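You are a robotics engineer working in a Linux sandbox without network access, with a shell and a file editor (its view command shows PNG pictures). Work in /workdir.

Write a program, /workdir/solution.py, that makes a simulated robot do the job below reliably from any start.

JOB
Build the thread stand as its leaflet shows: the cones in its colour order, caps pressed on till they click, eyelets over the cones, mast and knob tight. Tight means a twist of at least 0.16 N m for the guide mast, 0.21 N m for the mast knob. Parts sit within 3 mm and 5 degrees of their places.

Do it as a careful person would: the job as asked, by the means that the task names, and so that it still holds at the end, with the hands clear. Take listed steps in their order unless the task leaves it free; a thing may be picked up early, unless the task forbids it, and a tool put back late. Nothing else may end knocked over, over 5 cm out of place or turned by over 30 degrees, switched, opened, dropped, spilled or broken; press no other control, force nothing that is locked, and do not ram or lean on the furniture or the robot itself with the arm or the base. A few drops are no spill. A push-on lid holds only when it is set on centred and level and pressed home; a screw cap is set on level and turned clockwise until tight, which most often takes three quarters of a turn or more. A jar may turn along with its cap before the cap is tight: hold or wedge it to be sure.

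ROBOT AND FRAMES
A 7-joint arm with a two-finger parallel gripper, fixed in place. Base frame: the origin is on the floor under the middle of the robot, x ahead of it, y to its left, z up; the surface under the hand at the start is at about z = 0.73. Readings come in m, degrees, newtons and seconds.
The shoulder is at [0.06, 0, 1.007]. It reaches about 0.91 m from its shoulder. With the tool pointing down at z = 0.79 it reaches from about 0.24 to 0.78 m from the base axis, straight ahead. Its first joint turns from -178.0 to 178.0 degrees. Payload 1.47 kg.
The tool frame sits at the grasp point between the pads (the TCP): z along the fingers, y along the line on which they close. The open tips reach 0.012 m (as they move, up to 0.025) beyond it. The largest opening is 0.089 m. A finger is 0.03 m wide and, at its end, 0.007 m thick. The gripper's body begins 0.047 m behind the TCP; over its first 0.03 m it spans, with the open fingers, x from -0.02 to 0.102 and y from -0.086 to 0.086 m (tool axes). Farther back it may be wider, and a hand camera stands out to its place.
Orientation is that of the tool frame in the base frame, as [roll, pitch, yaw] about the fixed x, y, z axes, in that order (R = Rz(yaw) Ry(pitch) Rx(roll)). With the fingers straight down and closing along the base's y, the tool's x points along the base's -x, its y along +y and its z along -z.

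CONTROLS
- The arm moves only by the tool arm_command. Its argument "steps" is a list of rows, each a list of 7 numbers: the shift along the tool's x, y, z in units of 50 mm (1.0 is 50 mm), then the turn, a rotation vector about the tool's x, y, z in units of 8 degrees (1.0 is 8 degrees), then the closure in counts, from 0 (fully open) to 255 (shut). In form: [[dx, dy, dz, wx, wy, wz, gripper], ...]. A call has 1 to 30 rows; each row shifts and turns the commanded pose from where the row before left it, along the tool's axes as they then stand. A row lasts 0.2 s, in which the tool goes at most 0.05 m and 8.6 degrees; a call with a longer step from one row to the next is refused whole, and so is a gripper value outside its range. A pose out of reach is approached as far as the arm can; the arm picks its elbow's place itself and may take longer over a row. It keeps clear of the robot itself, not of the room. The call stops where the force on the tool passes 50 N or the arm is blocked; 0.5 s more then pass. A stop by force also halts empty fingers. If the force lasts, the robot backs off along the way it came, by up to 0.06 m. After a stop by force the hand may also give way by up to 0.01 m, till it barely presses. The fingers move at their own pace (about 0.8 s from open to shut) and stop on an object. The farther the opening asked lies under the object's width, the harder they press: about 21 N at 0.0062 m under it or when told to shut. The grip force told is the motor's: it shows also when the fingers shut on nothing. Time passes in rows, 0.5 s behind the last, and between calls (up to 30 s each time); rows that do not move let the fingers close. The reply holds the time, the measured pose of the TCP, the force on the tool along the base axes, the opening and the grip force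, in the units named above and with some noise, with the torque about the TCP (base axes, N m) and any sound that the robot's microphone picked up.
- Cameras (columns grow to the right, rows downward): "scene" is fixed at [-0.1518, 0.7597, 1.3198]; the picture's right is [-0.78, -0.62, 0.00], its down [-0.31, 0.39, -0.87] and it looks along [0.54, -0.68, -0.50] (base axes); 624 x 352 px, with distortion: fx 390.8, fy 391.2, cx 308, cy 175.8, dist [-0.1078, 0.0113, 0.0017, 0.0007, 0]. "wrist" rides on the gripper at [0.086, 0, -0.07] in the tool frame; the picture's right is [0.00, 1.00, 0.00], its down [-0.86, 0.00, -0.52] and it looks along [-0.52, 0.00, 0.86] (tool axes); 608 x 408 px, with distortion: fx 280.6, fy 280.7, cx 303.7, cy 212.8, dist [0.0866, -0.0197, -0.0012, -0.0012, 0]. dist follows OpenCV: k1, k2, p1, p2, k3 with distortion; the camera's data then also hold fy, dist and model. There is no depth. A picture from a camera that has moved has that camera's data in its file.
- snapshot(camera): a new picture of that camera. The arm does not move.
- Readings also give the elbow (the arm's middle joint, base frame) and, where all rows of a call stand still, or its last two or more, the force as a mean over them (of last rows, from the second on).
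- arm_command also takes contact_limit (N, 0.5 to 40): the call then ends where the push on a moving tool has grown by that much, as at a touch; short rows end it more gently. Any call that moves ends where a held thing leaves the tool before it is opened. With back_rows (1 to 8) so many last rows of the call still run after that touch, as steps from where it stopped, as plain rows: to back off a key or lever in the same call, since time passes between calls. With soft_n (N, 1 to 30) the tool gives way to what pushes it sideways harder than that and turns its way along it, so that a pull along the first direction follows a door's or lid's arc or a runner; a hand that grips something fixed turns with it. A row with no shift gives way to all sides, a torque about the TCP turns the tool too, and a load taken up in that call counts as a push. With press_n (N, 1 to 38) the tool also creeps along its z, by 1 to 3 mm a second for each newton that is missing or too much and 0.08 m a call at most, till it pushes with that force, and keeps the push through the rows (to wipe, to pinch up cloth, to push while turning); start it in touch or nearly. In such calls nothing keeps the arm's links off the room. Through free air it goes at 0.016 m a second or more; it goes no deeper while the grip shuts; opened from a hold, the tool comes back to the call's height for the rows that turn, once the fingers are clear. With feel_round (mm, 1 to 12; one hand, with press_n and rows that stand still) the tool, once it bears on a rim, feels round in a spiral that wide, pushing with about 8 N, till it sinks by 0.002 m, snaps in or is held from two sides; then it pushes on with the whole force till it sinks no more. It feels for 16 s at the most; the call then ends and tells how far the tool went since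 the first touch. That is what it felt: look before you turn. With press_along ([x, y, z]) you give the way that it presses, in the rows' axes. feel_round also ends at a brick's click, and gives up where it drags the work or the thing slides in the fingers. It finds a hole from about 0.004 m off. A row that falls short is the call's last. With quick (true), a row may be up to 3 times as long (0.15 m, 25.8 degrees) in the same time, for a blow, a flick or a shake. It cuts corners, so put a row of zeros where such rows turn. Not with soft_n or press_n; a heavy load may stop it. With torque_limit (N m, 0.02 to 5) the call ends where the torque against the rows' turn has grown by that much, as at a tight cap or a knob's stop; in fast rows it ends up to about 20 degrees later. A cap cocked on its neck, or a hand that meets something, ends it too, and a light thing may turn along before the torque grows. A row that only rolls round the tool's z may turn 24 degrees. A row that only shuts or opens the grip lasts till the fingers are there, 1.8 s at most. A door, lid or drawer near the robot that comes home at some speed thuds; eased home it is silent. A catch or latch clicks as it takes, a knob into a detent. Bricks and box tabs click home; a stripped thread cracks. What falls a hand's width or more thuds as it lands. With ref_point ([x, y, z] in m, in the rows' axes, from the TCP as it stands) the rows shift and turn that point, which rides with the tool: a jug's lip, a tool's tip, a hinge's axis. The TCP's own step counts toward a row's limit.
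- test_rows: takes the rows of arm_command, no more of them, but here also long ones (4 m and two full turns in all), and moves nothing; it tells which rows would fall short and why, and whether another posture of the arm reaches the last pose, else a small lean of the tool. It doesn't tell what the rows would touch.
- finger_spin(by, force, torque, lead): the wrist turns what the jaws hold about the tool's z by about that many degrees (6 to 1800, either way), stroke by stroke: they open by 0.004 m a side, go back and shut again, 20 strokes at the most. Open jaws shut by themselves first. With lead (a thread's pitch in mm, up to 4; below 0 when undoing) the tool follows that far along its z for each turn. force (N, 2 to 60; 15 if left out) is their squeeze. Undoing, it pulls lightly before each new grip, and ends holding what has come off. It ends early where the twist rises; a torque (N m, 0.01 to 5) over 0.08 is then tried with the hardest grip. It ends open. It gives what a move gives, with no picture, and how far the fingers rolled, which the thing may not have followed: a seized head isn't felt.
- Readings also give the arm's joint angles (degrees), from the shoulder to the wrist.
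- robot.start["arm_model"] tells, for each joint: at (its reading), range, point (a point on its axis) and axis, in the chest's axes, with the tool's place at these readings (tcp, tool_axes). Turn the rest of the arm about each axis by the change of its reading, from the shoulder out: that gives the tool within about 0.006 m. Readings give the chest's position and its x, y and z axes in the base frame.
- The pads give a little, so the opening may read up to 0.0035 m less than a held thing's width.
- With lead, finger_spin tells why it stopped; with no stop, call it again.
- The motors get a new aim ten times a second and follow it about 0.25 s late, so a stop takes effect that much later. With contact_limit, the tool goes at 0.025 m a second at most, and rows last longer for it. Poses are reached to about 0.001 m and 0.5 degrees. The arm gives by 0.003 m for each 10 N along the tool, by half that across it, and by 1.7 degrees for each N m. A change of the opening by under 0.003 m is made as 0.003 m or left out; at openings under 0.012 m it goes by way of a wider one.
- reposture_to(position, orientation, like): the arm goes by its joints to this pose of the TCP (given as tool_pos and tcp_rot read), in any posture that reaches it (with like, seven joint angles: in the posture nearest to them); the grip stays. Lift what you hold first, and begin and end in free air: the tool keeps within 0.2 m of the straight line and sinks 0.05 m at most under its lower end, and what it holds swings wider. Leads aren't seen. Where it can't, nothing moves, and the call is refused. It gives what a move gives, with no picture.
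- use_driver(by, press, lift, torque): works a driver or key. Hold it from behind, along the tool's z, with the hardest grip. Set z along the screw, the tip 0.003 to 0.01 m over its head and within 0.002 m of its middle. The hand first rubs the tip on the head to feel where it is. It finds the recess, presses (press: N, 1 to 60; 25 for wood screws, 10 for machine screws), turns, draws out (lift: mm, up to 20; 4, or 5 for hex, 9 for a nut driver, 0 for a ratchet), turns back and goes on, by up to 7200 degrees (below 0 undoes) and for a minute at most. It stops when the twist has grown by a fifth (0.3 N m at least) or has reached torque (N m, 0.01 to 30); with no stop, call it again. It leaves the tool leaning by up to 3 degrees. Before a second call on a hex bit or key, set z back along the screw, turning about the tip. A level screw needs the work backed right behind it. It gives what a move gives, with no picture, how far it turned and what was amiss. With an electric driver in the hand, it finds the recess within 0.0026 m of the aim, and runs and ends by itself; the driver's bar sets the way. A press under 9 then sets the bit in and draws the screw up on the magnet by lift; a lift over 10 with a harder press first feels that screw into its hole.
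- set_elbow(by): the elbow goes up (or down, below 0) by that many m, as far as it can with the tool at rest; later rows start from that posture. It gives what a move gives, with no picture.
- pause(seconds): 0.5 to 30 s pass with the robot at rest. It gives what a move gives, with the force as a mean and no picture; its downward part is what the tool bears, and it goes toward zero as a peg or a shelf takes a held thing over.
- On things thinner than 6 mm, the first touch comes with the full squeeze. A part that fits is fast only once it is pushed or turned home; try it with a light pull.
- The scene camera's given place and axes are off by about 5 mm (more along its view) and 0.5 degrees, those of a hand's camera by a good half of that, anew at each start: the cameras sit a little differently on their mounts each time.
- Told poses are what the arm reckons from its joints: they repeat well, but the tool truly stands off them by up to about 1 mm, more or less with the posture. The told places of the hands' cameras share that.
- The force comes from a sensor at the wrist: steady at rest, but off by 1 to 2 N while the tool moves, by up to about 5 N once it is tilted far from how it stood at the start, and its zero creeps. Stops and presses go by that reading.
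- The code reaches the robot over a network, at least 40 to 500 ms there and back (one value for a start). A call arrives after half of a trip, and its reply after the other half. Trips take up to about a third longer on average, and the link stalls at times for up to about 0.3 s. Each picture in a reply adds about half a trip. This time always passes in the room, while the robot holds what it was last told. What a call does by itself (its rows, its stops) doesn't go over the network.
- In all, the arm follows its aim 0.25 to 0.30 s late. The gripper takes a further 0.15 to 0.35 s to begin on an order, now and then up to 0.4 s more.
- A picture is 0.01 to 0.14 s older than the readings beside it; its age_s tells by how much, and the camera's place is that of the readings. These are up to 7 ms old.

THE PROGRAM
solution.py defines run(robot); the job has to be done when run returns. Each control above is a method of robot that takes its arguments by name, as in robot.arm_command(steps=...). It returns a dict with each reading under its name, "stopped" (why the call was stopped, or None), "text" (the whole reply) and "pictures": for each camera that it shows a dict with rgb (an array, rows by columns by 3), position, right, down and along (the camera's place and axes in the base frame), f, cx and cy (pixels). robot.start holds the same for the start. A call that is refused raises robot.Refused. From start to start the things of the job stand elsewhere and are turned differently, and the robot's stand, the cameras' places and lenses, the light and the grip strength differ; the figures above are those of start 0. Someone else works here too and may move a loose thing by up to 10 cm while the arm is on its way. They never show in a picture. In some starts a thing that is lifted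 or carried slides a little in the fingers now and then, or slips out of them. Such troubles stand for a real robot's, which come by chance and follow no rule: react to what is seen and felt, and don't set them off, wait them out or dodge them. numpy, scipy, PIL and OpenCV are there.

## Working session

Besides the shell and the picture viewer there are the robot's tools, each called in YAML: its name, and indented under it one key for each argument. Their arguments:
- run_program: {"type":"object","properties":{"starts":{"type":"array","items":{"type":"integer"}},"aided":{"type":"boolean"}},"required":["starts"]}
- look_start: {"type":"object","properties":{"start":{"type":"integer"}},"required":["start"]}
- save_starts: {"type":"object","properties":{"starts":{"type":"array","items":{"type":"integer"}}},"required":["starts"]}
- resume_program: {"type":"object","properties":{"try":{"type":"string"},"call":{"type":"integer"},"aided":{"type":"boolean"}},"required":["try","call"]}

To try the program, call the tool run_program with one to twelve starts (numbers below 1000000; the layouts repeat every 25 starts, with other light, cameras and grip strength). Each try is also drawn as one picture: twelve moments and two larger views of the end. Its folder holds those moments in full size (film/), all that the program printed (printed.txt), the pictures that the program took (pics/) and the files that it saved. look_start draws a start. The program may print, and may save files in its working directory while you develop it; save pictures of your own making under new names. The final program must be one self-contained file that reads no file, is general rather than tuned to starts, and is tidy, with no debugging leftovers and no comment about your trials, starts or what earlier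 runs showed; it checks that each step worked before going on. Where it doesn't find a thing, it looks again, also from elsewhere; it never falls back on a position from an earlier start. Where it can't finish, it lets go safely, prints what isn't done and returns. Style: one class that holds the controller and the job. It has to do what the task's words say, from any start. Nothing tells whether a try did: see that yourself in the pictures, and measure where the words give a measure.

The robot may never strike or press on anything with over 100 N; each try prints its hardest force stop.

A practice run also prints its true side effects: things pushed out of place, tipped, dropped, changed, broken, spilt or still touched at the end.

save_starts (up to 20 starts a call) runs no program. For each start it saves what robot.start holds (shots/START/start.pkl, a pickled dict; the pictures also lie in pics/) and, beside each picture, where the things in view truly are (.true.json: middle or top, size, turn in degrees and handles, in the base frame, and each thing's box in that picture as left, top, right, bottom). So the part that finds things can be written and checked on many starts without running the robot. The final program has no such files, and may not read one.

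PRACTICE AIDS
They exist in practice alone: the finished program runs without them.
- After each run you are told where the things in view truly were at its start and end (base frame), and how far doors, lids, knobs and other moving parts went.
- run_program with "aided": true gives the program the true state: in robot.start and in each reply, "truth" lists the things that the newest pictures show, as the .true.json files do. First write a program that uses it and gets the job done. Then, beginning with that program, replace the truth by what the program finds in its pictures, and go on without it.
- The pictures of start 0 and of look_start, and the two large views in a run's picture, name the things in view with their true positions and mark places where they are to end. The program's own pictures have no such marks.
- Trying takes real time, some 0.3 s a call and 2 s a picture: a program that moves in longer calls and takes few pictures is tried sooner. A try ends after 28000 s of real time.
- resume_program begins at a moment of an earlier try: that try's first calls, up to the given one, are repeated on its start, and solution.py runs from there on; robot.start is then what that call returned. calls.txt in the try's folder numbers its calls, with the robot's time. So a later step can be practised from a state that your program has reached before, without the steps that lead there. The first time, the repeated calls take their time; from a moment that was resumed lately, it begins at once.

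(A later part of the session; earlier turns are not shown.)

```bash
cd /workdir && cat src/d_job.py | sed -n 1,470p
```

```text
# ---------------------------------------------------------------- the controller and the job

# Where the survey looks, in the base's frame: x, y, the camera's bearing, the hand's lean.
SURVEY = ((-80, -20, -90, 0), (-60, -170, -90, 10), (37, -300, 180, 15), (37, 0, 180, 15), (37, 300, 180, 15),
          (-60, 200, 90, 10))
SEARCH_ORDER = (*COLOURS, 'cap', 'knob', 'guide', 'mast', 'seat', 'pin')
BEARINGS = np.arange(0, 360, 10.0)
WORKSPACE = 630.0  # The hand stays this near the base to either side: a wall may stand at the table's end.


class ThreadStandBuilder:
    """Moves the arm, keeps a model of the table, and builds the stand. A step that goes wrong raises RuntimeError."""

    def __init__(self, robot):
        self.robot = robot
        model = robot.start['arm_model']
        chest = np.array(robot.start['chest position']) * 1000, np.array(robot.start['chest axes']).T
        self.arm = Record(at=np.array(model['at']), ranges=np.array(model['range']),
                          points=placed(chest, np.array(model['point']) * 1000), axes=unit(np.array(model['axis']) @ chest[1].T),
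                          tool=compose(chest, (np.array(model['tcp']) * 1000, np.array(model['tool_axes']).T)))
        self.read(robot.start)
        self.closure = 0
        self.clicked = False
        self.mount = np.zeros(3), np.eye(3)
        self.base = self.leaflet = self.mat = self.held = None
        self.floor = self.ground = np.full(MAP_SIZE, TABLE_Z + 280, np.float32)
        self.parts = [Record(kind=kind, shape=SHAPES[kind], handling=HANDLING[kind], pose=None, fitted=False, grasp=None)
                      for kind in SEARCH_ORDER for _ in range(4 if kind in ('cap', 'seat', 'pin') else 1)]
        self.mirages = []
        self.first_views = []

    # ------------------------------------------------------------ moving

    def read(self, reply):
        self.tool = np.array(reply['tool_pos']) * 1000, Rotation.from_euler('xyz', reply['tcp_rot'], degrees=True).as_matrix()
        self.force = np.array(reply.get('mean force', reply['contact_force']))
        self.opening = reply['opening'] * 1000
        self.joints = np.array(reply['joint angles'])
        self.stopped = reply['stopped'] or ''
        self.report = reply['text']

    def send(self, steps, **limits):
        """Runs rows of (shift, turn) in the tool's axes. Tells whether one of the limits ended them."""
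        rows = [[*(np.asarray(step, float) / [50, 50, 50, 8, 8, 8]).tolist(), self.closure] for step in steps]
        for first in range(0, len(rows), 30):
            self.read(self.robot.arm_command(steps=rows[first:first + 30], **limits))
            self.clicked |= 'snap' in self.report
            if self.stopped:
                break
        if self.held and (self.opening < 4 or 'left the tool' in self.stopped):
            raise RuntimeError(f'the {self.held.kind} slipped out of the fingers')
        if self.stopped and not limits:
            raise RuntimeError(f'the arm was stopped: {self.stopped}')
        return bool(self.stopped)

    def set_opening(self, opening):
        self.closure = int(np.clip(round((88.9 - opening) / 0.349), 0, 255))

    def grip(self, opening):
        self.set_opening(opening)
        self.send([np.zeros(6)])

    def shift(self, vector, step=10.0, **limits):
        count = int(np.linalg.norm(vector) / step) + 1
        return self.send([np.r_[vector @ self.tool[1] / count, 0, 0, 0]] * count, **limits)

    def wrist(self):
        """The camera's bearing against the azimuth, counted as the last joint has it."""
        joint = 180 - self.joints[6]
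        return joint + wrapped(to_polar(*self.tool)[3] - joint)

    def route(self, goal, fractions):
        start, end = to_polar(*self.tool), to_polar(*goal)
        start[3] = self.wrist()
        if abs(wrapped(end[3] - start[3])) < 8:
            end[3] = start[3] + wrapped(end[3] - start[3])
        return from_polar(start + np.outer(fractions, end - start))

    def glide(self, goal, step=42.0, **limits):
        """Goes to a pose along an arc round the robot, easing in and out."""
        def steps(fractions):
            positions, rotations = self.route(goal, fractions)
            return np.c_[np.einsum('ni,nij->nj', np.diff(positions, axis=0), rotations[:-1]),
                         rotation_vector(rotations[:-1].transpose(0, 2, 1) @ rotations[1:])]

        sizes = np.linalg.norm(steps(np.linspace(0, 1, 21)).reshape(-1, 2, 3), axis=2).max(0) * 20
        count = int(max(sizes / [step, 8])) + 1
        pace = np.r_[0, 0.5, np.ones(count - 1), 0.5] if count > 1 else np.r_[0, 1]
        return self.send(steps(np.cumsum(pace) / count), **limits)

    def travel(self, goal):
        """Goes up as far as the things on the way ask, across, and down to a pose."""
        points = hand_points(max(self.opening, 88.9 - 0.349 * self.closure))
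        if self.held:
            points = np.vstack([points, placed(self.held.grasp, self.held.shape.sparse)])
        positions, rotations = self.route(goal, np.linspace(0, 1, 80))
        lifts = lift_needed(positions, rotations, points, widened(self.heights(), 12), 16)
        top = max(positions[:, 2] + lifts)
        if top > self.tool[0][2] + 3:
            self.shift(UP * (top - self.tool[0][2]), 30)
        for _ in range(2):
            self.glide(lifted(goal, top - goal[0][2]))
            if np.linalg.norm((self.tool[0] - goal[0])[:2]) < 4:
                break
        if np.linalg.norm((self.tool[0] - goal[0])[:2]) > 12:
            raise RuntimeError('the arm fell short of a pose')
        if top > goal[0][2] + 1:
            self.glide(goal, 25)

    def unwind(self):
        """Brings the elbow back over the arm, high above the table."""
        self.shift(UP * max(1090 - self.tool[0][2], 0), 30)
        azimuth = to_polar(*self.tool)[1]
        wrist = np.clip(self.wrist(), 70, 290)
        position = SHOULDER + 450 * level_axes([azimuth])[0] + 1100 * UP
        self.read(self.robot.reposture_to(position=(position / 1000).tolist(),
                                          orientation=[180.0, 0.0, float(wrapped(azimuth + wrist + 180))],
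                                          like=[float(azimuth), 0, 0, 100, 0, 80, float(180 - wrist)]))

    # ------------------------------------------------------------ room and reach

    def heights(self, without=None):
        """The height map of all that stands on the table."""
        return raised(self.ground, *(placed(part.pose, part.shape.dense) for part in self.parts
                                     if part.pose and part is not without and part is not self.held))

    def rate(self, positions, rotations, opening, maps):
        """For tool poses: how much higher the hand has to be, and a cost that is infinite out of reach."""
        points = hand_points(opening)
        margins = np.clip((fingertip(opening) - points[:, 2]) / 8, 2, 7)
        lifts = lift_needed(positions, rotations, points, maps.near, margins)
        positions = positions + lifts[:, None] * UP
        world = positions[:, None] + points @ rotations.transpose(0, 2, 1)
        index = cells(world)
        crowding = sum(np.sqrt((wide[index] + 1 > world[..., 2]).sum(1)) * weight for wide, weight in zip(maps.wide, (1.0, 0.4)))
        joints, places, reached = solve_arm(self.arm, positions, rotations)
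        forearm = places[:, 3:4] + np.linspace(0, 1, 12)[:, None] * (places[:, 4:5] - places[:, 3:4])
        reached &= (forearm[..., 2] - 65 > maps.arm[cells(forearm)]).all(1)
        reached &= np.linalg.norm((world - SHOULDER)[..., :2], axis=-1).min(1) > 125
        reached &= np.abs((world - self.base[0]) @ self.base[1][:, 1]).max(1) < WORKSPACE
        strain = (np.abs(joints[:, 6]) - 140).clip(0) / 5 + (35 - joints[:, 5]).clip(0) / 5 + (55 - joints[:, 3]).clip(0) / 8
        return lifts, np.where(reached, crowding + strain, np.inf)

    def maps(self, heights, others=None, reach=4):
        """Height maps widened for the hand's least and its comfortable clearance, and for the forearm's."""
        others = heights if others is None else others
        return Record(near=widened(heights, reach), wide=[widened(others, 8), widened(others, 14)],
                      arm=cv2.dilate(heights, np.ones((55, 55), np.uint8)))

    def upright_at(self, point, opening):
        """The best pose with the fingers straight down and the TCP over this point."""
        positions, rotations = np.tile(point, (len(BEARINGS), 1)), tool_axes(BEARINGS, 0.0)
        lifts, costs = self.rate(positions, rotations, opening, self.maps(self.heights()))
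        return point, rotations[np.argmin(costs + lifts + np.abs(to_polar(positions, rotations)[:, 3] - self.wrist()) / 90)]

    # ------------------------------------------------------------ looking

    def snap(self):
        return make_view(self.robot.snapshot(camera='wrist')['pictures']['wrist'], self.tool, self.opening, self.mount)

    def look_at(self, point, distance, bearing, lean=0.0, subject=None):
        """Takes a picture of a point, as nearly from the wanted side as room and reach allow."""
        turns, tips = (grid.ravel() for grid in np.meshgrid(np.arange(-180, 180, 15.0), [0, 15, -15, 30, -30]))
        rotations = tool_axes(bearing + turns, lean + tips)
        eyes = point - rotations @ unit(np.array([-0.36, 0, 1])) * distance
        positions = eyes - rotations @ CAMERA
        heights = self.heights(subject)
        lifts, costs = self.rate(positions, rotations, 89, self.maps(self.heights() + 16, reach=14))
        sight = point + np.linspace(0.12, 0.9, 60)[:, None] * (eyes + lifts[:, None] * UP - point)[:, None]
        hidden = (widened(heights, 8)[cells(sight)] > sight[..., 2]).any(1)
        costs += np.abs(turns) / 15 + np.abs(tips) / 8 + lifts / 12 + 8 * hidden
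        best = np.argmin(costs)
        if np.isinf(costs[best]):
            return self.look_at(point + unit((SHOULDER - point) * [1, 1, 0]) * 60, distance, bearing, lean, subject)
        self.set_opening(89)
        self.travel((positions[best] + UP * lifts[best], rotations[best]))
        return self.snap()

    def look_round(self, point, distance, count, subject=None):
        """Pictures of a point from several sides, beginning at the side that the wrist is nearest to."""
        wrists = np.linspace(75, 285, 3)[:count]
        wrists = wrists if self.wrist() < 180 else 360 - wrists
        return [self.look_at(point, distance, heading(point - SHOULDER) + wrist, 0, subject) for wrist in wrists]

    def find_base(self):
        """Looks round from where the hand is, since the room beyond the table is not known."""
        view = make_view(self.robot.start['pictures']['wrist'], self.tool, self.opening, self.mount)
        self.unwind()
        azimuth = to_polar(*self.tool)[1]
        for swing, wrist in ((0, 270), (0, 180), (0, 90), (12, 60), (12, 300), (-12, 300), (-12, 60), (0, 120), (0, 240)):
            self.base = match_base([view])
            if self.base:
                return
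            self.glide([axis[0] for axis in from_polar(np.array([[460, azimuth + swing, 1090, wrist, 0, 0]]))])
            view = self.snap()
        raise RuntimeError('the base is not in sight')

    def survey(self):
        bearing = heading(self.base[1][:, 0])
        places = SURVEY if self.wrist() > 180 else SURVEY[::-1]
        return [self.look_at(placed(self.base, (x, y, -BASE_THICKNESS)), 430, bearing + turn, lean) for x, y, turn, lean in places]

    def calibrate(self, views, rise):
        """Fits the camera's mount and the base's pose to the base's holes; its height may be off by about rise."""
        self.base, self.mount = refine(BASE, self.base, views, [20, 20, rise, 0.01, 0.01, 5], mount=self.mount,
                                       reaches=(8, 6, 4, 3, 2, 1.5, 1.5))
        if quality(BASE, self.base, views) < 0.8:
            raise RuntimeError('the holes of the base do not agree between the pictures')

    def chart(self, stands=()):
        """Draws the height maps of what parts can lie on, and of all that stays where it is."""
        table = np.full(MAP_SIZE, self.base[0][2] - BASE_THICKNESS - MAT_THICKNESS, np.float32)
        level = self.base[0][2] - BASE_THICKNESS
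        self.mat[:, 2] = level
        clouds = {kind: [placed((np.r_[pose[0][:2], level], pose[1]), STANDS[kind]) for other, pose in stands if other == kind]
                  for kind in STANDS}
        self.floor = raised(table, self.mat, placed(self.base, PLATE.dense), *clouds['guide'])
        self.ground = raised(self.floor, placed(self.leaflet, LEAFLET.dense), *clouds['pin'], *clouds['mast'])

    def feel_base(self):
        """Takes the base's height from a touch with the shut fingers."""
        self.set_opening(0)
        self.travel(self.upright_at(placed(self.base, (12, 0, fingertip(0) + 18)), 0))
        if not self.shift(-UP * 32, 2.5, contact_limit=3):
            raise RuntimeError('the fingers did not touch the base')
        self.base[0][2] = self.tool[0][2] - fingertip(0)
        self.shift(UP * 20)

    def explore(self):
        """Finds the base, the surroundings and the parts, and returns the cones' order."""
        self.find_base()
        self.base[0][2] = TABLE_Z + MAT_THICKNESS + BASE_THICKNESS
        views = self.survey()
        self.calibrate(views, 1.0)
        self.mat, self.leaflet = match_mat(self.base, views), match_leaflet(self.base, views)
        self.chart()
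        self.locate(views)
        bearing = heading(self.base[1][:, 0])
        turns = (60, -70) if self.wrist() < 180 else (-70, 60)
        close = [self.look_at(self.base[0], 200, bearing + turns[0], -20)]
        self.feel_base()
        close.append(self.look_at(self.base[0], 200, bearing + turns[1], -20))
        self.calibrate(views + close, 0.1)
        self.first_views = views
        for part in self.parts:
            if part.pose:
                part.pose = refine(part.shape, part.pose, views, [3, 3, 1, 0.5, 0.5, 1])
        self.chart([(part.kind, part.pose if part.kind == 'guide' else (part.pose[0], self.base[1]))
                    for part in self.parts if part.pose and part.kind in STANDS])
        return self.read_leaflet(views + close)

    def read_leaflet(self, views):
        for turn in (None, 35, -35, 60, -60):
            if turn is not None:
                patch = placed(self.leaflet, LEAFLET_CONES.mean(0))
                views = [self.look_at(patch, 280, heading(self.leaflet[1][:, 0]) + turn, -15)]
            orders = [order for order in (read_colours(self.leaflet, view) for view in views) if order]
            if orders and orders.count(orders[0]) == len(orders):
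                return orders[0]
        raise RuntimeError('the leaflet could not be read')

    def spots(self, centre, reach, step):
        """Places round a centre where a part could rest."""
        offsets = np.arange(-reach, reach + 1, step)
        spots = centre + np.stack(np.meshgrid(offsets, offsets, 0), -1).reshape(-1, 3)
        spots = spots[self.on_table(spots)]
        spots[:, 2] = self.floor[cells(spots)]
        return spots

    def on_table(self, points):
        local = placed(inverse(self.base), points)
        return (np.abs(local[:, 0] + 10) < 235) & (np.abs(local[:, 1]) < 560) & (self.ground[cells(points)] < self.base[0][2] + 8)

    def locate(self, views, centre=None, reach=620):
        """Searches the pictures for the parts that are missing."""
        centre = self.base[0] if centre is None else centre
        spots = self.spots(centre, reach, 4.0)
        for kind in SEARCH_ORDER:
            missing = [part for part in self.parts if part.kind == kind and not part.pose]
            if not missing or not len(spots):
                continue
            shape = SHAPES[kind]
            taken = [(part.shape, part.pose) for part in self.parts if part.pose] + self.mirages
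            seen = covered(views, [part for part in self.parts if part.pose and part.kind in COLOURS and shape.paint != 'white'])
            poses = search(shape, seen, guesses(kind, seen, spots, self.ground), len(missing), taken)
            if shape.paint == 'steel' and self.first_views:
                rods = fallen_rods(kind, seen, self.base[0][2] - BASE_THICKNESS + 6, self.ground,
                                   lambda points: self.on_table(points) & (np.abs(points - centre).max(1) < reach + 50))
                poses += search(shape, seen, rods, len(missing), taken, self.first_views)
                poses.sort(key=lambda pose: -quality(shape, pose, seen))
            for part, pose in zip(missing, poses):
                part.pose = pose

    def recover(self, part, centre):
        """Looks for a part that is not where it was, first round a centre and then all over the table."""
        part.pose = None
        centre = np.r_[centre[:2], self.base[0][2] - BASE_THICKNESS]
        for reach in (170, 620):
            views = self.look_round(centre, 340, 3) if reach < 200 else self.survey()
            doubted = [(other, other.pose) for other in self.parts if other.pose and not other.fitted and
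                       np.abs(other.pose[0] - centre).max() < reach - 20 and quality(other.shape, other.pose, views) < 0.6]
            for other, _ in doubted:
                other.pose = None
            self.locate(views, centre, reach)
            for other, pose in doubted:
                other.pose = other.pose or pose
            if part.pose:
                return

    def examine(self, part, views):
        """Takes a loose part's exact pose from close pictures. Tells whether they show it."""
        shape, middle = part.shape, placed(part.pose, part.shape.middle)
        if quality(shape, part.pose, views) < 0.7:
            taken = [(other.shape, other.pose) for other in self.parts if other.pose and other is not part]
            families = [(part.pose[0][None], part.pose[1][None])]
            if shape.paint != 'steel' or part.pose[1][2, 2] > 0.9:
                families += guesses(part.kind, views, self.spots(middle, 18, 3.0), self.ground)
            found = search(shape, views, families, 1, taken)
            if not found:
                return False
            part.pose = found[0]
        part.pose = settle(part.kind, part.pose, views, self.floor)
        return quality(shape, part.pose, views) > 0.6

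    def rests_squarely(self, part):
        under = widened(self.floor, 6)[cells(placed(part.pose, part.shape.sparse))]
        lowest = -widened(-self.floor, 6)[cells(placed(part.pose, part.shape.sparse))]
        return part.pose[1][2, 2] > 0.97 and (part.kind in STANDS or under.max() - lowest.min() < 3)

    # ------------------------------------------------------------ planning grasps

    def pick_options(self, part, leans, maps):
        """For each lean of the hand against the part's axis, the best way to take it: cost, tool pose, grasp."""
        handling, opening = part.handling, part.handling.width + maps.spare
        level = heading(part.pose[1].T @ UP) if part.pose[1][2, 2] < 0.9999 else 0.0
        spins = np.array([180.0]) if part.kind == 'guide' else level + BEARINGS
        point = placed(part.pose, handling.point)
        for lean in leans:
            frames = spun(part.pose, spins)[1]
            rotations = frames @ tool_axes(0.0, lean)
            usable = (np.abs(rotations[:, 2, 1]) < 0.2) & (rotations[:, 2, 2] < -0.4)
            if not usable.any():
                continue
            frames, rotations = frames[usable], rotations[usable]
            positions = point - rotations[:, :, 2] * (fingertip(handling.width) - handling.bite)
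            lifts, costs = self.rate(positions, rotations, opening, maps)
            across, bites = -lifts * rotations[:, 2, 0], handling.bite + lifts * rotations[:, 2, 2]
            costs[(np.abs(across) > 13) | (bites < 2)] = np.inf
            costs += (np.abs(across) / 2 + 6 * (1 - bites / handling.bite) + 20 * np.abs(rotations[:, 2, 1]) +
                      np.abs(to_polar(positions, rotations)[:, 3] - self.wrist()) / 60)
            best = np.argmin(costs)
            if np.isfinite(costs[best]):
                tool = positions[best] + UP * lifts[best], rotations[best]
                frame = part.pose[1] if part.kind == 'guide' else frames[best]
                yield costs[best], lean, tool, compose(inverse(tool), (part.pose[0], frame))

    def place_option(self, part, grasp, goal, maps, most_lift, wrist):
        """The best turn of the hand for bringing a held part to a goal: cost, tool pose, and the lift it needs."""
        turns = turned(np.multiply.outer([0.0] if part.kind == 'guide' else BEARINGS, UP))
        rotations = turns @ goal[1] @ grasp[1].T
        positions = goal[0] - rotations @ grasp[0]
        lifts, costs = self.rate(positions, rotations, part.handling.width + 12, maps)
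        costs += np.where(lifts > most_lift, np.inf, lifts / 6) + np.abs(to_polar(positions, rotations)[:, 3] - wrist) / 60
        best = np.argmin(costs)
        return costs[best], (positions[best], rotations[best]), lifts[best]

    def plan(self, part, goals, leans, most_lift):
        """The best way to take a part and bring it to one of the goals, or None."""
        heights, others = self.heights(), self.heights(part)
        there = self.maps(others)
        for reach, spare in ((4, 17), (2, 10)):
            here = self.maps(heights, others, reach)
            here.spare = spare
            best = Record(cost=np.inf)
            for cost, lean, tool, grasp in self.pick_options(part, leans, here):
                cost += abs(lean) / 4
                for goal in goals:
                    if cost < best.cost:
                        wrist = 325 if part.kind in TIGHT else to_polar(*tool)[3]
                        extra, place, lift = self.place_option(part, grasp, goal, there, most_lift, wrist)
                        if cost + extra < best.cost:
                            best = Record(cost=cost + extra, pick=tool, grasp=grasp, place=place, lift=lift,
                                          opening=part.handling.width + spare)
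            if np.isfinite(best.cost):
                return best
        return None

    def plan_fitting(self, part, goal):
        return self.plan(part, [goal], part.handling.leans, 90 if part.kind == 'seat' else 1.5)

    def plan_tidying(self, part):
        """A way to set a part down on a free spot, as nearly upright as the hand can turn it."""
        if part.kind in ('guide', 'pin'):
            return None
        others = self.heights(part)
        clearance = cv2.distanceTransform((np.abs(others - self.mat[0, 2]) < 1).astype(np.uint8), cv2.DIST_L2, 5) * MAP_CELL
        spots = self.mat[::97]
        merit = (np.minimum(clearance[cells(spots)], 70) - np.linalg.norm(spots - part.pose[0], axis=1) / 20 -
                 np.abs(np.linalg.norm((spots - SHOULDER)[:, :2], axis=1) - 470) / 10)
        spot, tilt = spots[np.argmax(merit)], angle_between(UP, part.pose[1][:, 2])
        for rest in (0, 20, 40, 85) if part.shape.length < 30 else (0,):
            rotations = turned(np.outer([rest, -rest] if rest else [0], [0.0, 1.0, 0.0]))
            goals = [(spot + UP * depth_below_middle(part.shape, rotation) - rotation @ part.shape.middle, rotation)
                     for rotation in rotations]
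            plan = self.plan(part, goals, np.arange(-180, 180, 6.0), 9 if part.shape.length < 30 else 1)
            if plan and (not rest or rest < tilt - 30):
                return plan
        return None

    # ------------------------------------------------------------ handling parts

    def hover_over(self, pose, least, part):
        """Goes above a pose, at least so high, and takes a picture."""
        points = hand_points(88.9 - 0.349 * self.closure if not self.held else self.opening)
        lift = lift_needed(pose[0][None], pose[1][None], points, widened(self.heights(), 4 if self.held else 10), 10)[0]
        self.travel(lifted(pose, max(lift, least)))
        return self.snap()

    def take(self, part, goal):
        """Looks at a part closely and grips it. Returns the plan and whether it leads to the goal itself."""
        views, plan = [], None
        for _ in range(4):
            if not views and (plan is False or not self.rests_squarely(part)):
                views = self.look_round(placed(part.pose, part.shape.middle), 190 + part.shape.length / 2, 2, part)
                if not self.examine(part, views):
                    raise RuntimeError(f'the {part.kind} is not where it was')
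            direct = self.plan_fitting(part, goal)
            plan = direct or self.plan_tidying(part) or False
            if not plan and views:
                return None, False
            if not plan:
                continue
            above = compose(inverse(self.tool), plan.pick)
            if views and views[-1].tool is self.tool and np.linalg.norm((self.tool[0] - plan.pick[0])[:2]) < 8 and \
                    np.linalg.norm(rotation_vector(above[1])) < 22:
                break
            self.set_opening(plan.opening)
            view = self.hover_over(plan.pick, 45, part)
            views = [*(views[:2] if quality(part.shape, part.pose, [view]) > 0.5 else ()), view]
            if not self.examine(part, views):
                raise RuntimeError(f'the {part.kind} is not where it was')
        self.set_opening(plan.opening)
        self.glide(lifted(plan.pick, self.tool[0][2] - plan.pick[0][2]))
        if self.glide(plan.pick, 5, contact_limit=4):
            self.shift(UP * 0.7)
        if self.tool[0][2] > plan.pick[0][2] + 4:
            raise RuntimeError(f'the fingers met something above the {part.kind}')
        self.grip(0)
        if not -5 < self.opening - part.handling.width < 4:
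            raise RuntimeError(f'the fingers did not close on the {part.kind}')
        point = placed(compose(inverse(self.tool), part.pose), part.handling.point) * [1, 0, 1]
        part.grasp = point - plan.grasp[1] @ part.handling.point, plan.grasp[1]
        self.held = part
        self.shift(UP * 30, 8)
        return plan, bool(direct)

    def release(self):
        part, self.held = self.held, None
        part.pose = compose(self.tool, part.grasp)
        self.grip(self.opening + 12)

    def check_hold(self, view):
        """Takes the held part's pose in the fingers from a picture."""
        shape, axes = self.held.shape, self.tool[1]
        before = compose(self.tool, self.held.grasp)
        steady = refine(shape, before, [view], [0.7, 0.4, 0.5, 0.3, 0.5, 0.3], axes)
        slid = climb(shape, before, [view], [3, 0, 6, 0, 7, 0], axes, 7, 250)
        slid = refine(shape, slid, [view], [1.5, 0.4, 3, 0.3, 3, 0.3], axes)
```

```bash
cd /workdir && cat src/d_job.py | sed -n 470,670p; cat dbg/z_debug.py
```

```text
        slid = refine(shape, slid, [view], [1.5, 0.4, 3, 0.3, 3, 0.3], axes)
        pose = slid if sharpness(shape, slid, [view]) > sharpness(shape, steady, [view]) + 0.1 else steady
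        self.held.grasp = compose(inverse(self.tool), pose)

    def upright_hold(self, place, grasp, foot):
        """The tool pose that gives the held part the orientation that the plan meant, with its foot at a point."""
        wanted, now = place[1] @ grasp[1], place[1] @ self.held.grasp[1]
        turn = wanted @ now.T if self.held.kind == 'guide' else facing(wanted[:, 2]) @ facing(now[:, 2]).T
        return foot - turn @ place[1] @ self.held.grasp[0], turn @ place[1]

    def set_down(self, plan):
        self.check_hold(self.hover_over(plan.place, 35, self.held))
        place = self.upright_hold(plan.place, plan.grasp, placed(plan.place, plan.grasp[0]))
        self.glide(lifted(place, 15 + plan.lift), 10)
        self.glide(lifted(place, plan.lift if plan.lift > 1 else -3), 2.5, contact_limit=3)
        self.release()
        self.shift(UP * 30, 8)

    def aim(self, part, goal, view):
        """Where the axis is on which a part goes, by the picture from above it."""
        if part.kind in ('mast', 'pin'):
            base = refine(BASE, self.base, [view], [1, 1, 0.1, 0.01, 0.01, 0.05])
            return placed(compose(base, inverse(self.base)), goal[0])
        shape, foot = {'seat': (SHAPES['pin'], -20), 'cap': (PIN_END, -20), 'guide': (SHAPES['mast'], 0),
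                       'knob': (MAST_END, 0)}.get(part.kind, (None, 0))
        if shape is None:
            return goal[0]
        pose = np.r_[goal[0][:2], self.base[0][2] + foot], np.eye(3)
        seen = covered([view], [part])
        pose = climb(shape, pose, seen, [1, 1, 0, 0, 0, 0], rounds=3, count=60)
        pose = refine(shape, pose, seen, [1, 1, 0.2, 0.3, 0.3, 0.01])
        return placed(pose, UP * shape.length) if quality(shape, pose, seen) > 0.55 else goal[0]

    def foot(self):
        return placed(self.tool, self.held.grasp[0])

    def enter(self, axis, lowest):
        """Pecks with the held part round an axis until it goes on, down to the height lowest at most."""
        handling, level = self.held.handling, self.base[0][2]
        offsets = np.stack(np.meshgrid(*[np.arange(-3, 3.1, 0.2)] * 2), -1)
        spread = np.sum(offsets ** 2, -1)
        odds = np.exp(-spread / 0.8) + 0.03 * np.exp(-spread / 5)
        for _ in range(16):
            target = axis[:2] + offsets.reshape(-1, 2)[cv2.GaussianBlur(odds, (0, 0), 1.7).argmax()]
            for _ in range(3):
                miss = target - self.foot()[:2]
                if np.linalg.norm(miss) > 0.7:
                    self.shift(np.r_[miss, 0])
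            self.shift(np.r_[(target - self.foot()[:2]) / 2, level + handling.rim - 3 - self.foot()[2]], 2, contact_limit=3)
            if not self.stopped:
                self.shift(UP * (level + lowest - self.foot()[2]), 4, contact_limit=4)
            if self.is_on(lowest):
                return
            over = self.foot()[2] - level - handling.rim
            if 1.2 < abs(over) < 8 and self.held.kind != 'knob':
                sight = self.foot() - placed(self.tool, CAMERA)
                self.held.grasp = self.held.grasp[0] - over * sight / sight[2] @ self.tool[1], self.held.grasp[1]
                continue
            odds *= 1 - 0.9 * np.exp(-(np.sum((axis[:2] + offsets - self.foot()[:2]) ** 2, -1) / 0.3) ** 2)
            self.shift(UP * 3)
        raise RuntimeError(f'the {self.held.kind} would not go on')

    def is_on(self, lowest):
        return self.foot()[2] - self.base[0][2] < max(self.held.handling.entered, lowest + 2)

    def screw_down(self, part):
        """Turns the held part clockwise, stroke by stroke, until it is tight."""
        axis = self.foot()
        for _ in range(16):
            count = int((self.wrist() - 35) / 24)
            if self.send([(0, 0, THREAD_PITCH / 15, 0, 0, 24)] * count, torque_limit=0.12):
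                break
            self.held = None
            self.grip(part.handling.width + 10)
            self.send([(0, 0, 0, 0, 0, -24)] * int((335 - self.wrist()) / 24))
            self.glide((np.r_[axis[:2], self.tool[0][2]], tool_axes(heading(-self.tool[1][:, 0]), 0.0)))
            self.grip(0)
            if self.opening < part.handling.width - 5:
                raise RuntimeError(f'the {part.kind} came off')
        self.held = None
        for _ in range(3):
            self.read(self.robot.finger_spin(by=300, force=20, torque=TIGHT[part.kind], lead=THREAD_PITCH))
            self.set_opening(part.handling.width + 14)
            if 'rose to the t' in self.report:
                return
        raise RuntimeError(f'the {part.kind} did not get tight')

    def press(self, most):
        """Pushes straight down in small steps till a click, and eases off again."""
        start, rest = self.tool[0], self.force
        while not self.clicked and (self.force - rest)[2] < most and self.tool[0][2] > start[2] - 5:
            self.shift(np.r_[(start - self.tool[0])[:2], -1.5], 1)
        self.shift(np.r_[(start - self.tool[0])[:2] - 0.15 * (self.force - rest)[:2], 0.3 * (self.force - rest)[2]], 3)

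    def press_on(self, cap):
        if not self.clicked:
            self.press(23)
        self.release()
        if not self.clicked:
            self.shift(UP * 30)
            self.grip(0)
            self.glide(self.upright_at(cap.pose[0] + UP * (cap.shape.length + fingertip(0) + 12), 0))
            self.shift(-UP * 22, 2.5, contact_limit=3)
            self.press(36)
        if not self.clicked:
            raise RuntimeError('a cap did not click')

    def fit(self, part, plan, goal):
        """Brings the held part onto its counterpart and makes it fast."""
        handling, level = part.handling, self.base[0][2]
        clear = handling.rim + handling.guide_in
        view = self.hover_over(lifted(plan.place, clear - handling.home), handling.hover - handling.guide_in, part)
        self.check_hold(view)
        axis = self.aim(part, goal, view)
        self.glide(self.upright_hold(plan.place, plan.grasp, np.r_[axis[:2], level + clear + 8]), 12)
        self.clicked = False
        self.enter(axis, handling.home + plan.lift if plan.lift > 1.5 else handling.home - 4)
        if part.kind in TIGHT:
            self.screw_down(part)
        elif part.kind == 'cap':
            self.press_on(part)
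        else:
            self.release()
        part.pose = goal
        self.shift(UP * 45, 12)

    def sits(self, part, goal, views):
        """Whether the pictures show a part at its place."""
        pose = climb(part.shape, goal, views, [0.5, 0.5, 4, 0, 0, 0], rounds=4, count=60)
        pose = refine(part.shape, pose, views, [0.7, 0.7, 3, 0.5, 0.5, 1])
        return quality(part.shape, pose, views) > 0.6 and np.abs(pose[0] - goal[0]).max() < 3

    # ------------------------------------------------------------ the job

    def attempt(self, part, goal):
        """One go at fitting a part. It may only get it into a better position."""
        plan, direct = self.take(part, goal)
        if direct:
            self.fit(part, plan, goal)
            part.fitted = self.sits(part, goal, [self.snap()]) or \
                self.sits(part, goal, self.look_round(placed(goal, part.shape.middle), 220, 2, part))
            if not part.fitted:
                raise RuntimeError(f'the {part.kind} does not sit at its place')
        elif plan:
            self.set_down(plan)
            self.recover(part, part.pose[0])
        else:
            self.parts.append(self.parts.pop(self.parts.index(part)))

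    def let_go(self):
        """Sets down what the hand still holds, and lifts the open hand clear."""
        part, self.held = self.held, None
        if part and self.opening > 4:
            self.shift(-UP * 200, 4, contact_limit=3)
        self.grip(self.opening + 14)
        self.shift(UP * 40)

    def step(self, kind, place):
        goal = compose(self.base, (place + UP * HANDLING[kind].home, np.eye(3)))
        for _ in range(8):
            loose = [part for part in self.parts if part.kind == kind and not part.fitted]
            part = next((part for part in loose if part.pose), loose[0])
            if abs(self.joints[2]) > 40:
                self.unwind()
            try:
                if not part.pose:
                    self.recover(part, self.base[0])
                if part.pose:
                    self.attempt(part, goal)
            except (RuntimeError, self.robot.Refused) as trouble:
                print(f'Trying again, as {trouble}.')
                where = self.tool[0] if self.held or not part.pose else part.pose[0]
                self.let_go()
                self.recover(part, where)
            if part.fitted:
                return
        raise RuntimeError(f'the {kind} could not be fitted')

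    def steps(self, colours):
        return [('mast', STUD), *((kind, hole) for kind in ('pin', 'seat') for hole in HOLES), *zip(colours, HOLES),
                *(('cap', hole) for hole in HOLES), ('guide', STUD), ('knob', STUD)]

    def build(self):
        try:
            for kind, place in self.steps(self.explore()):
                self.step(kind, place)
            print('The thread stand is built.')
        except (RuntimeError, self.robot.Refused) as trouble:
            self.let_go()
            print(f'Stopped, as {trouble}. Not fitted:', ', '.join(part.kind for part in self.parts if not part.fitted))
        self.shift(UP * max(1080 - self.tool[0][2], 0), 30)


def run(robot):
    ThreadStandBuilder(robot).build()


# ================================================================ DEBUG (not part of the final program)
import pickle as _pk, time as _time, os as _os, builtins as _bi, traceback as _tb, json as _js
np.set_printoptions(precision=1, suppress=True, linewidth=200)
_log = open('log.txt', 'w')
_S = Record(t=0.0, calls=0, depth=0, truth=[], snaps=[], t0=_time.time())
def L(*a):
    _bi.print('%4.0f c%d %s' % (_S.t, _S.calls, ' ' * _S.depth), *a, file=_log, flush=True)
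def print(*a):
    L('PRINT', *a); _bi.print(*a)
class _Robot:
    def __init__(s, robot): s.r = robot; s.start = robot.start; s.Refused = robot.Refused; _S.truth = robot.start.get('truth') or []
    def __getattr__(s, name):
        def call(**kw):
            r = getattr(s.r, name)(**kw); _S.calls += 1; _S.t = r.get('t', _S.t)
            if r.get('truth') is not None: _S.truth = r['truth']
            if name == 'snapshot': _S.pic = r['pictures']['wrist']
            else:
                extra = [l[:150] for l in r['text'].split('\n') if l.split(':')[0] not in ('t','tool_pos','tcp_rot','contact_force','torque','opening','grip_force','joint angles','elbow','chest position','chest axes',"joints allow a turn about the tool's z of",'mean force')]
                if len(kw) > 1 or extra or name != 'arm_command':
                    L('.', name if name != 'arm_command' else '%dr' % len(kw['steps']), np.array(r['tool_pos']) * 1000, 'F', np.array(r['contact_force']), 'Tz', r['torque'][2], 'o%.1f' % (r['opening'] * 1000), *[e.replace('the force on the tool changed by as much as was asked', 'TOUCH').split('; the commanded')[0] for e in extra])
            return r
        return call
B = ThreadStandBuilder
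def _true(part, pose):
    mid = placed(pose, part.shape.middle if part.kind != 'guide' else [-27.5, 0, 10])
    T = [t for t in _S.truth if part.kind in t['name'].split()]
    tilt = angle_between(UP, pose[1][:, 2])
    if T:
        t = min(T, key=lambda t: np.linalg.norm(np.array(t['centre']) * 1000 - mid)); e = mid - np.array(t['centre']) * 1000
        if np.abs(e).max() < 40: return '%s err %s tilt %.1f/%s' % (mid, e, tilt, t['tilt'])
    return '%s tilt %.1f' % (mid, tilt)
def _wrap(name, before=None, after=None):
    f = getattr(B, name)
    def g(self, *a, **k):
        if before: before(self, *a, **k)
        _S.depth += 1; c = _time.process_time()
        try: r = f(self, *a, **k)
        finally: _S.depth -= 1
        _S.cpu = _time.process_time() - c
        if after: after(self, r, *a, **k)
        return r
    setattr(B, name, g)
def _snapped(s, v):
    v.n = len(_S.snaps); cv2.imwrite('p%03d.png' % v.n, _S.pic['rgb'][..., ::-1])
    _S.snaps.append(dict(pic={k: x for k, x in _S.pic.items() if k != 'rgb'}, tool=s.tool, opening=s.opening, mount=s.mount, truth=_S.truth, base=s.base, t=_S.t, call=_S.calls,
                         parts=[(p.kind, compose(s.tool, p.grasp) if p is s.held else p.pose, p is s.held) for p in s.parts]))
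    _pk.dump(_S.snaps, open('snaps.pk', 'wb')); L('snap', v.n, s.tool[0], 'wrist %.0f' % s.wrist(), 'J', s.joints.round().astype(int))
def _state(s, kind, place):
    L('=== STEP', kind, place, 'real %.0f cpu %.0f' % (_time.time() - _S.t0, _time.process_time()))
    d = {k: v for k, v in vars(s).items() if k not in ('robot', 'first_views', 'floor', 'ground', 'parts', 'steps', 'explore')}
    d['parts'] = [{k: v for k, v in vars(p).items() if k not in ('shape', 'handling')} for p in s.parts]
    if not _os.path.exists('fixed.pk'):
        for v in s.first_views: v.layers = {}
        _pk.dump(dict(floor=s.floor, ground=s.ground, first_views=s.first_views, colours=_S.colours), open('fixed.pk', 'wb'))
    _pk.dump(d, open('state%04d.pk' % _S.calls, 'wb'))
_mv = lambda m: np.r_[m[0], rotation_vector(m[1])]
_wrap('snap', after=_snapped)
_wrap('step', before=_state)
_wrap('calibrate', after=lambda s, r, v, z: L('calib mount', _mv(s.mount), 'base', s.base[0], '%.2f' % heading(s.base[1][:, 0]), 'q %.2f' % quality(BASE, s.base, v)))
_wrap('feel_base', after=lambda s, r: L('base z', s.base[0][2]))
_wrap('read_leaflet', after=lambda s, r, v: (L('colours', r), setattr(_S, 'colours', r)))
def _located(s, r, views, *a):
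    L('locate cpu %.1f' % _S.cpu)
    for p in s.parts:
        if not p.fitted: L('  ', p.kind, _true(p, p.pose) + ' q%.2f' % quality(p.shape, p.pose, views) if p.pose else 'MISSING')
_wrap('locate', after=_located)
_wrap('recover', before=lambda s, p, c: L('RECOVER', p.kind, c))
_wrap('examine', after=lambda s, r, p, v: L('examine', p.kind, r, [w.n for w in v], _true(p, p.pose), 'q%.2f cpu %.1f' % (quality(p.shape, p.pose, v), _S.cpu)))
_wrap('plan', after=lambda s, r, p, *a: L('plan', p.kind, 'none' if not r else 'cost %.1f pick %s place %s lift %.1f lean %.0f open %d' % (r.cost, to_polar(*r.pick), to_polar(*r.place), r.lift, np.degrees(np.arctan2(r.grasp[1][0, 2], -r.grasp[1][2, 2])), r.opening), 'cpu %.1f' % _S.cpu))
_wrap('take', after=lambda s, r, p, g: r[0] and L('took', p.kind, 'o%.1f' % s.opening, 'grasp', p.grasp[0]))
def _hold0(s, v): _S.g = s.held.grasp
_wrap('check_hold', before=_hold0, after=lambda s, r, v: L('hold', s.held.kind, 'moved', s.held.grasp[0] - _S.g[0], rotation_vector(s.held.grasp[1] @ _S.g[1].T), _true(s.held, compose(s.tool, s.held.grasp)), 'q%.2f sh%.2f' % (quality(s.held.shape, compose(s.tool, s.held.grasp), [v]), sharpness(s.held.shape, compose(s.tool, s.held.grasp), [v]))))
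_wrap('aim', after=lambda s, r, p, g, v: (setattr(_S, 'axis', r), L('aim', r, 'off(tool) %.2f %.2f' % tuple((np.r_[(r - g[0])[:2], 0] @ s.tool[1])[:2]))))
_wrap('is_on', after=lambda s, r, low: L('peck', s.held.kind, 'ON' if r else 'miss', 'off(tool) %.2f %.2f' % tuple((np.r_[(s.foot() - _S.axis)[:2], 0] @ s.tool[1])[:2]), 'over rim %.1f' % (s.foot()[2] - s.base[0][2] - s.held.handling.rim)))
_wrap('press', after=lambda s, r, m: L('pressed', s.clicked, s.tool[0], s.force))
_wrap('sits', after=lambda s, r, p, g, v: L('sits', p.kind, r, _true(p, g), 'q%.2f' % quality(p.shape, g, v)))
def run(robot):
    b = B(_Robot(robot))
    cfg = _js.load(open('/workdir/dbg/cfg.json'))
    if robot.start['t'] > 0:
        src = '/workdir/runs/' + cfg['resume'][_os.getcwd().split('start')[-1].split('_')[0]]
        name = src.split(':'); d = _pk.load(open('%s/state%04d.pk' % (name[0], int(name[1])), 'rb')); fx = _pk.load(open(name[0] + '/fixed.pk', 'rb'))
        _S.calls = int(name[1]); _S.colours = fx.pop('colours')
        d['parts'] = [Record(shape=SHAPES[p['kind']], handling=HANDLING[p['kind']], **p) for p in d['parts']]
        vars(b).update(d); vars(b).update(fx)
        done = sum(p.fitted for p in b.parts); steps = b.steps(_S.colours)[done:]
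        b.explore = lambda: None; b.steps = lambda c: steps
    if cfg.get('steps'):
        full = b.steps; b.steps = lambda c: full(c)[:cfg['steps']]
    try: b.build()
    except Exception: L(_tb.format_exc()); raise
    L('END real %.0f cpu %.0f' % (_time.time() - _S.t0, _time.process_time()))
```

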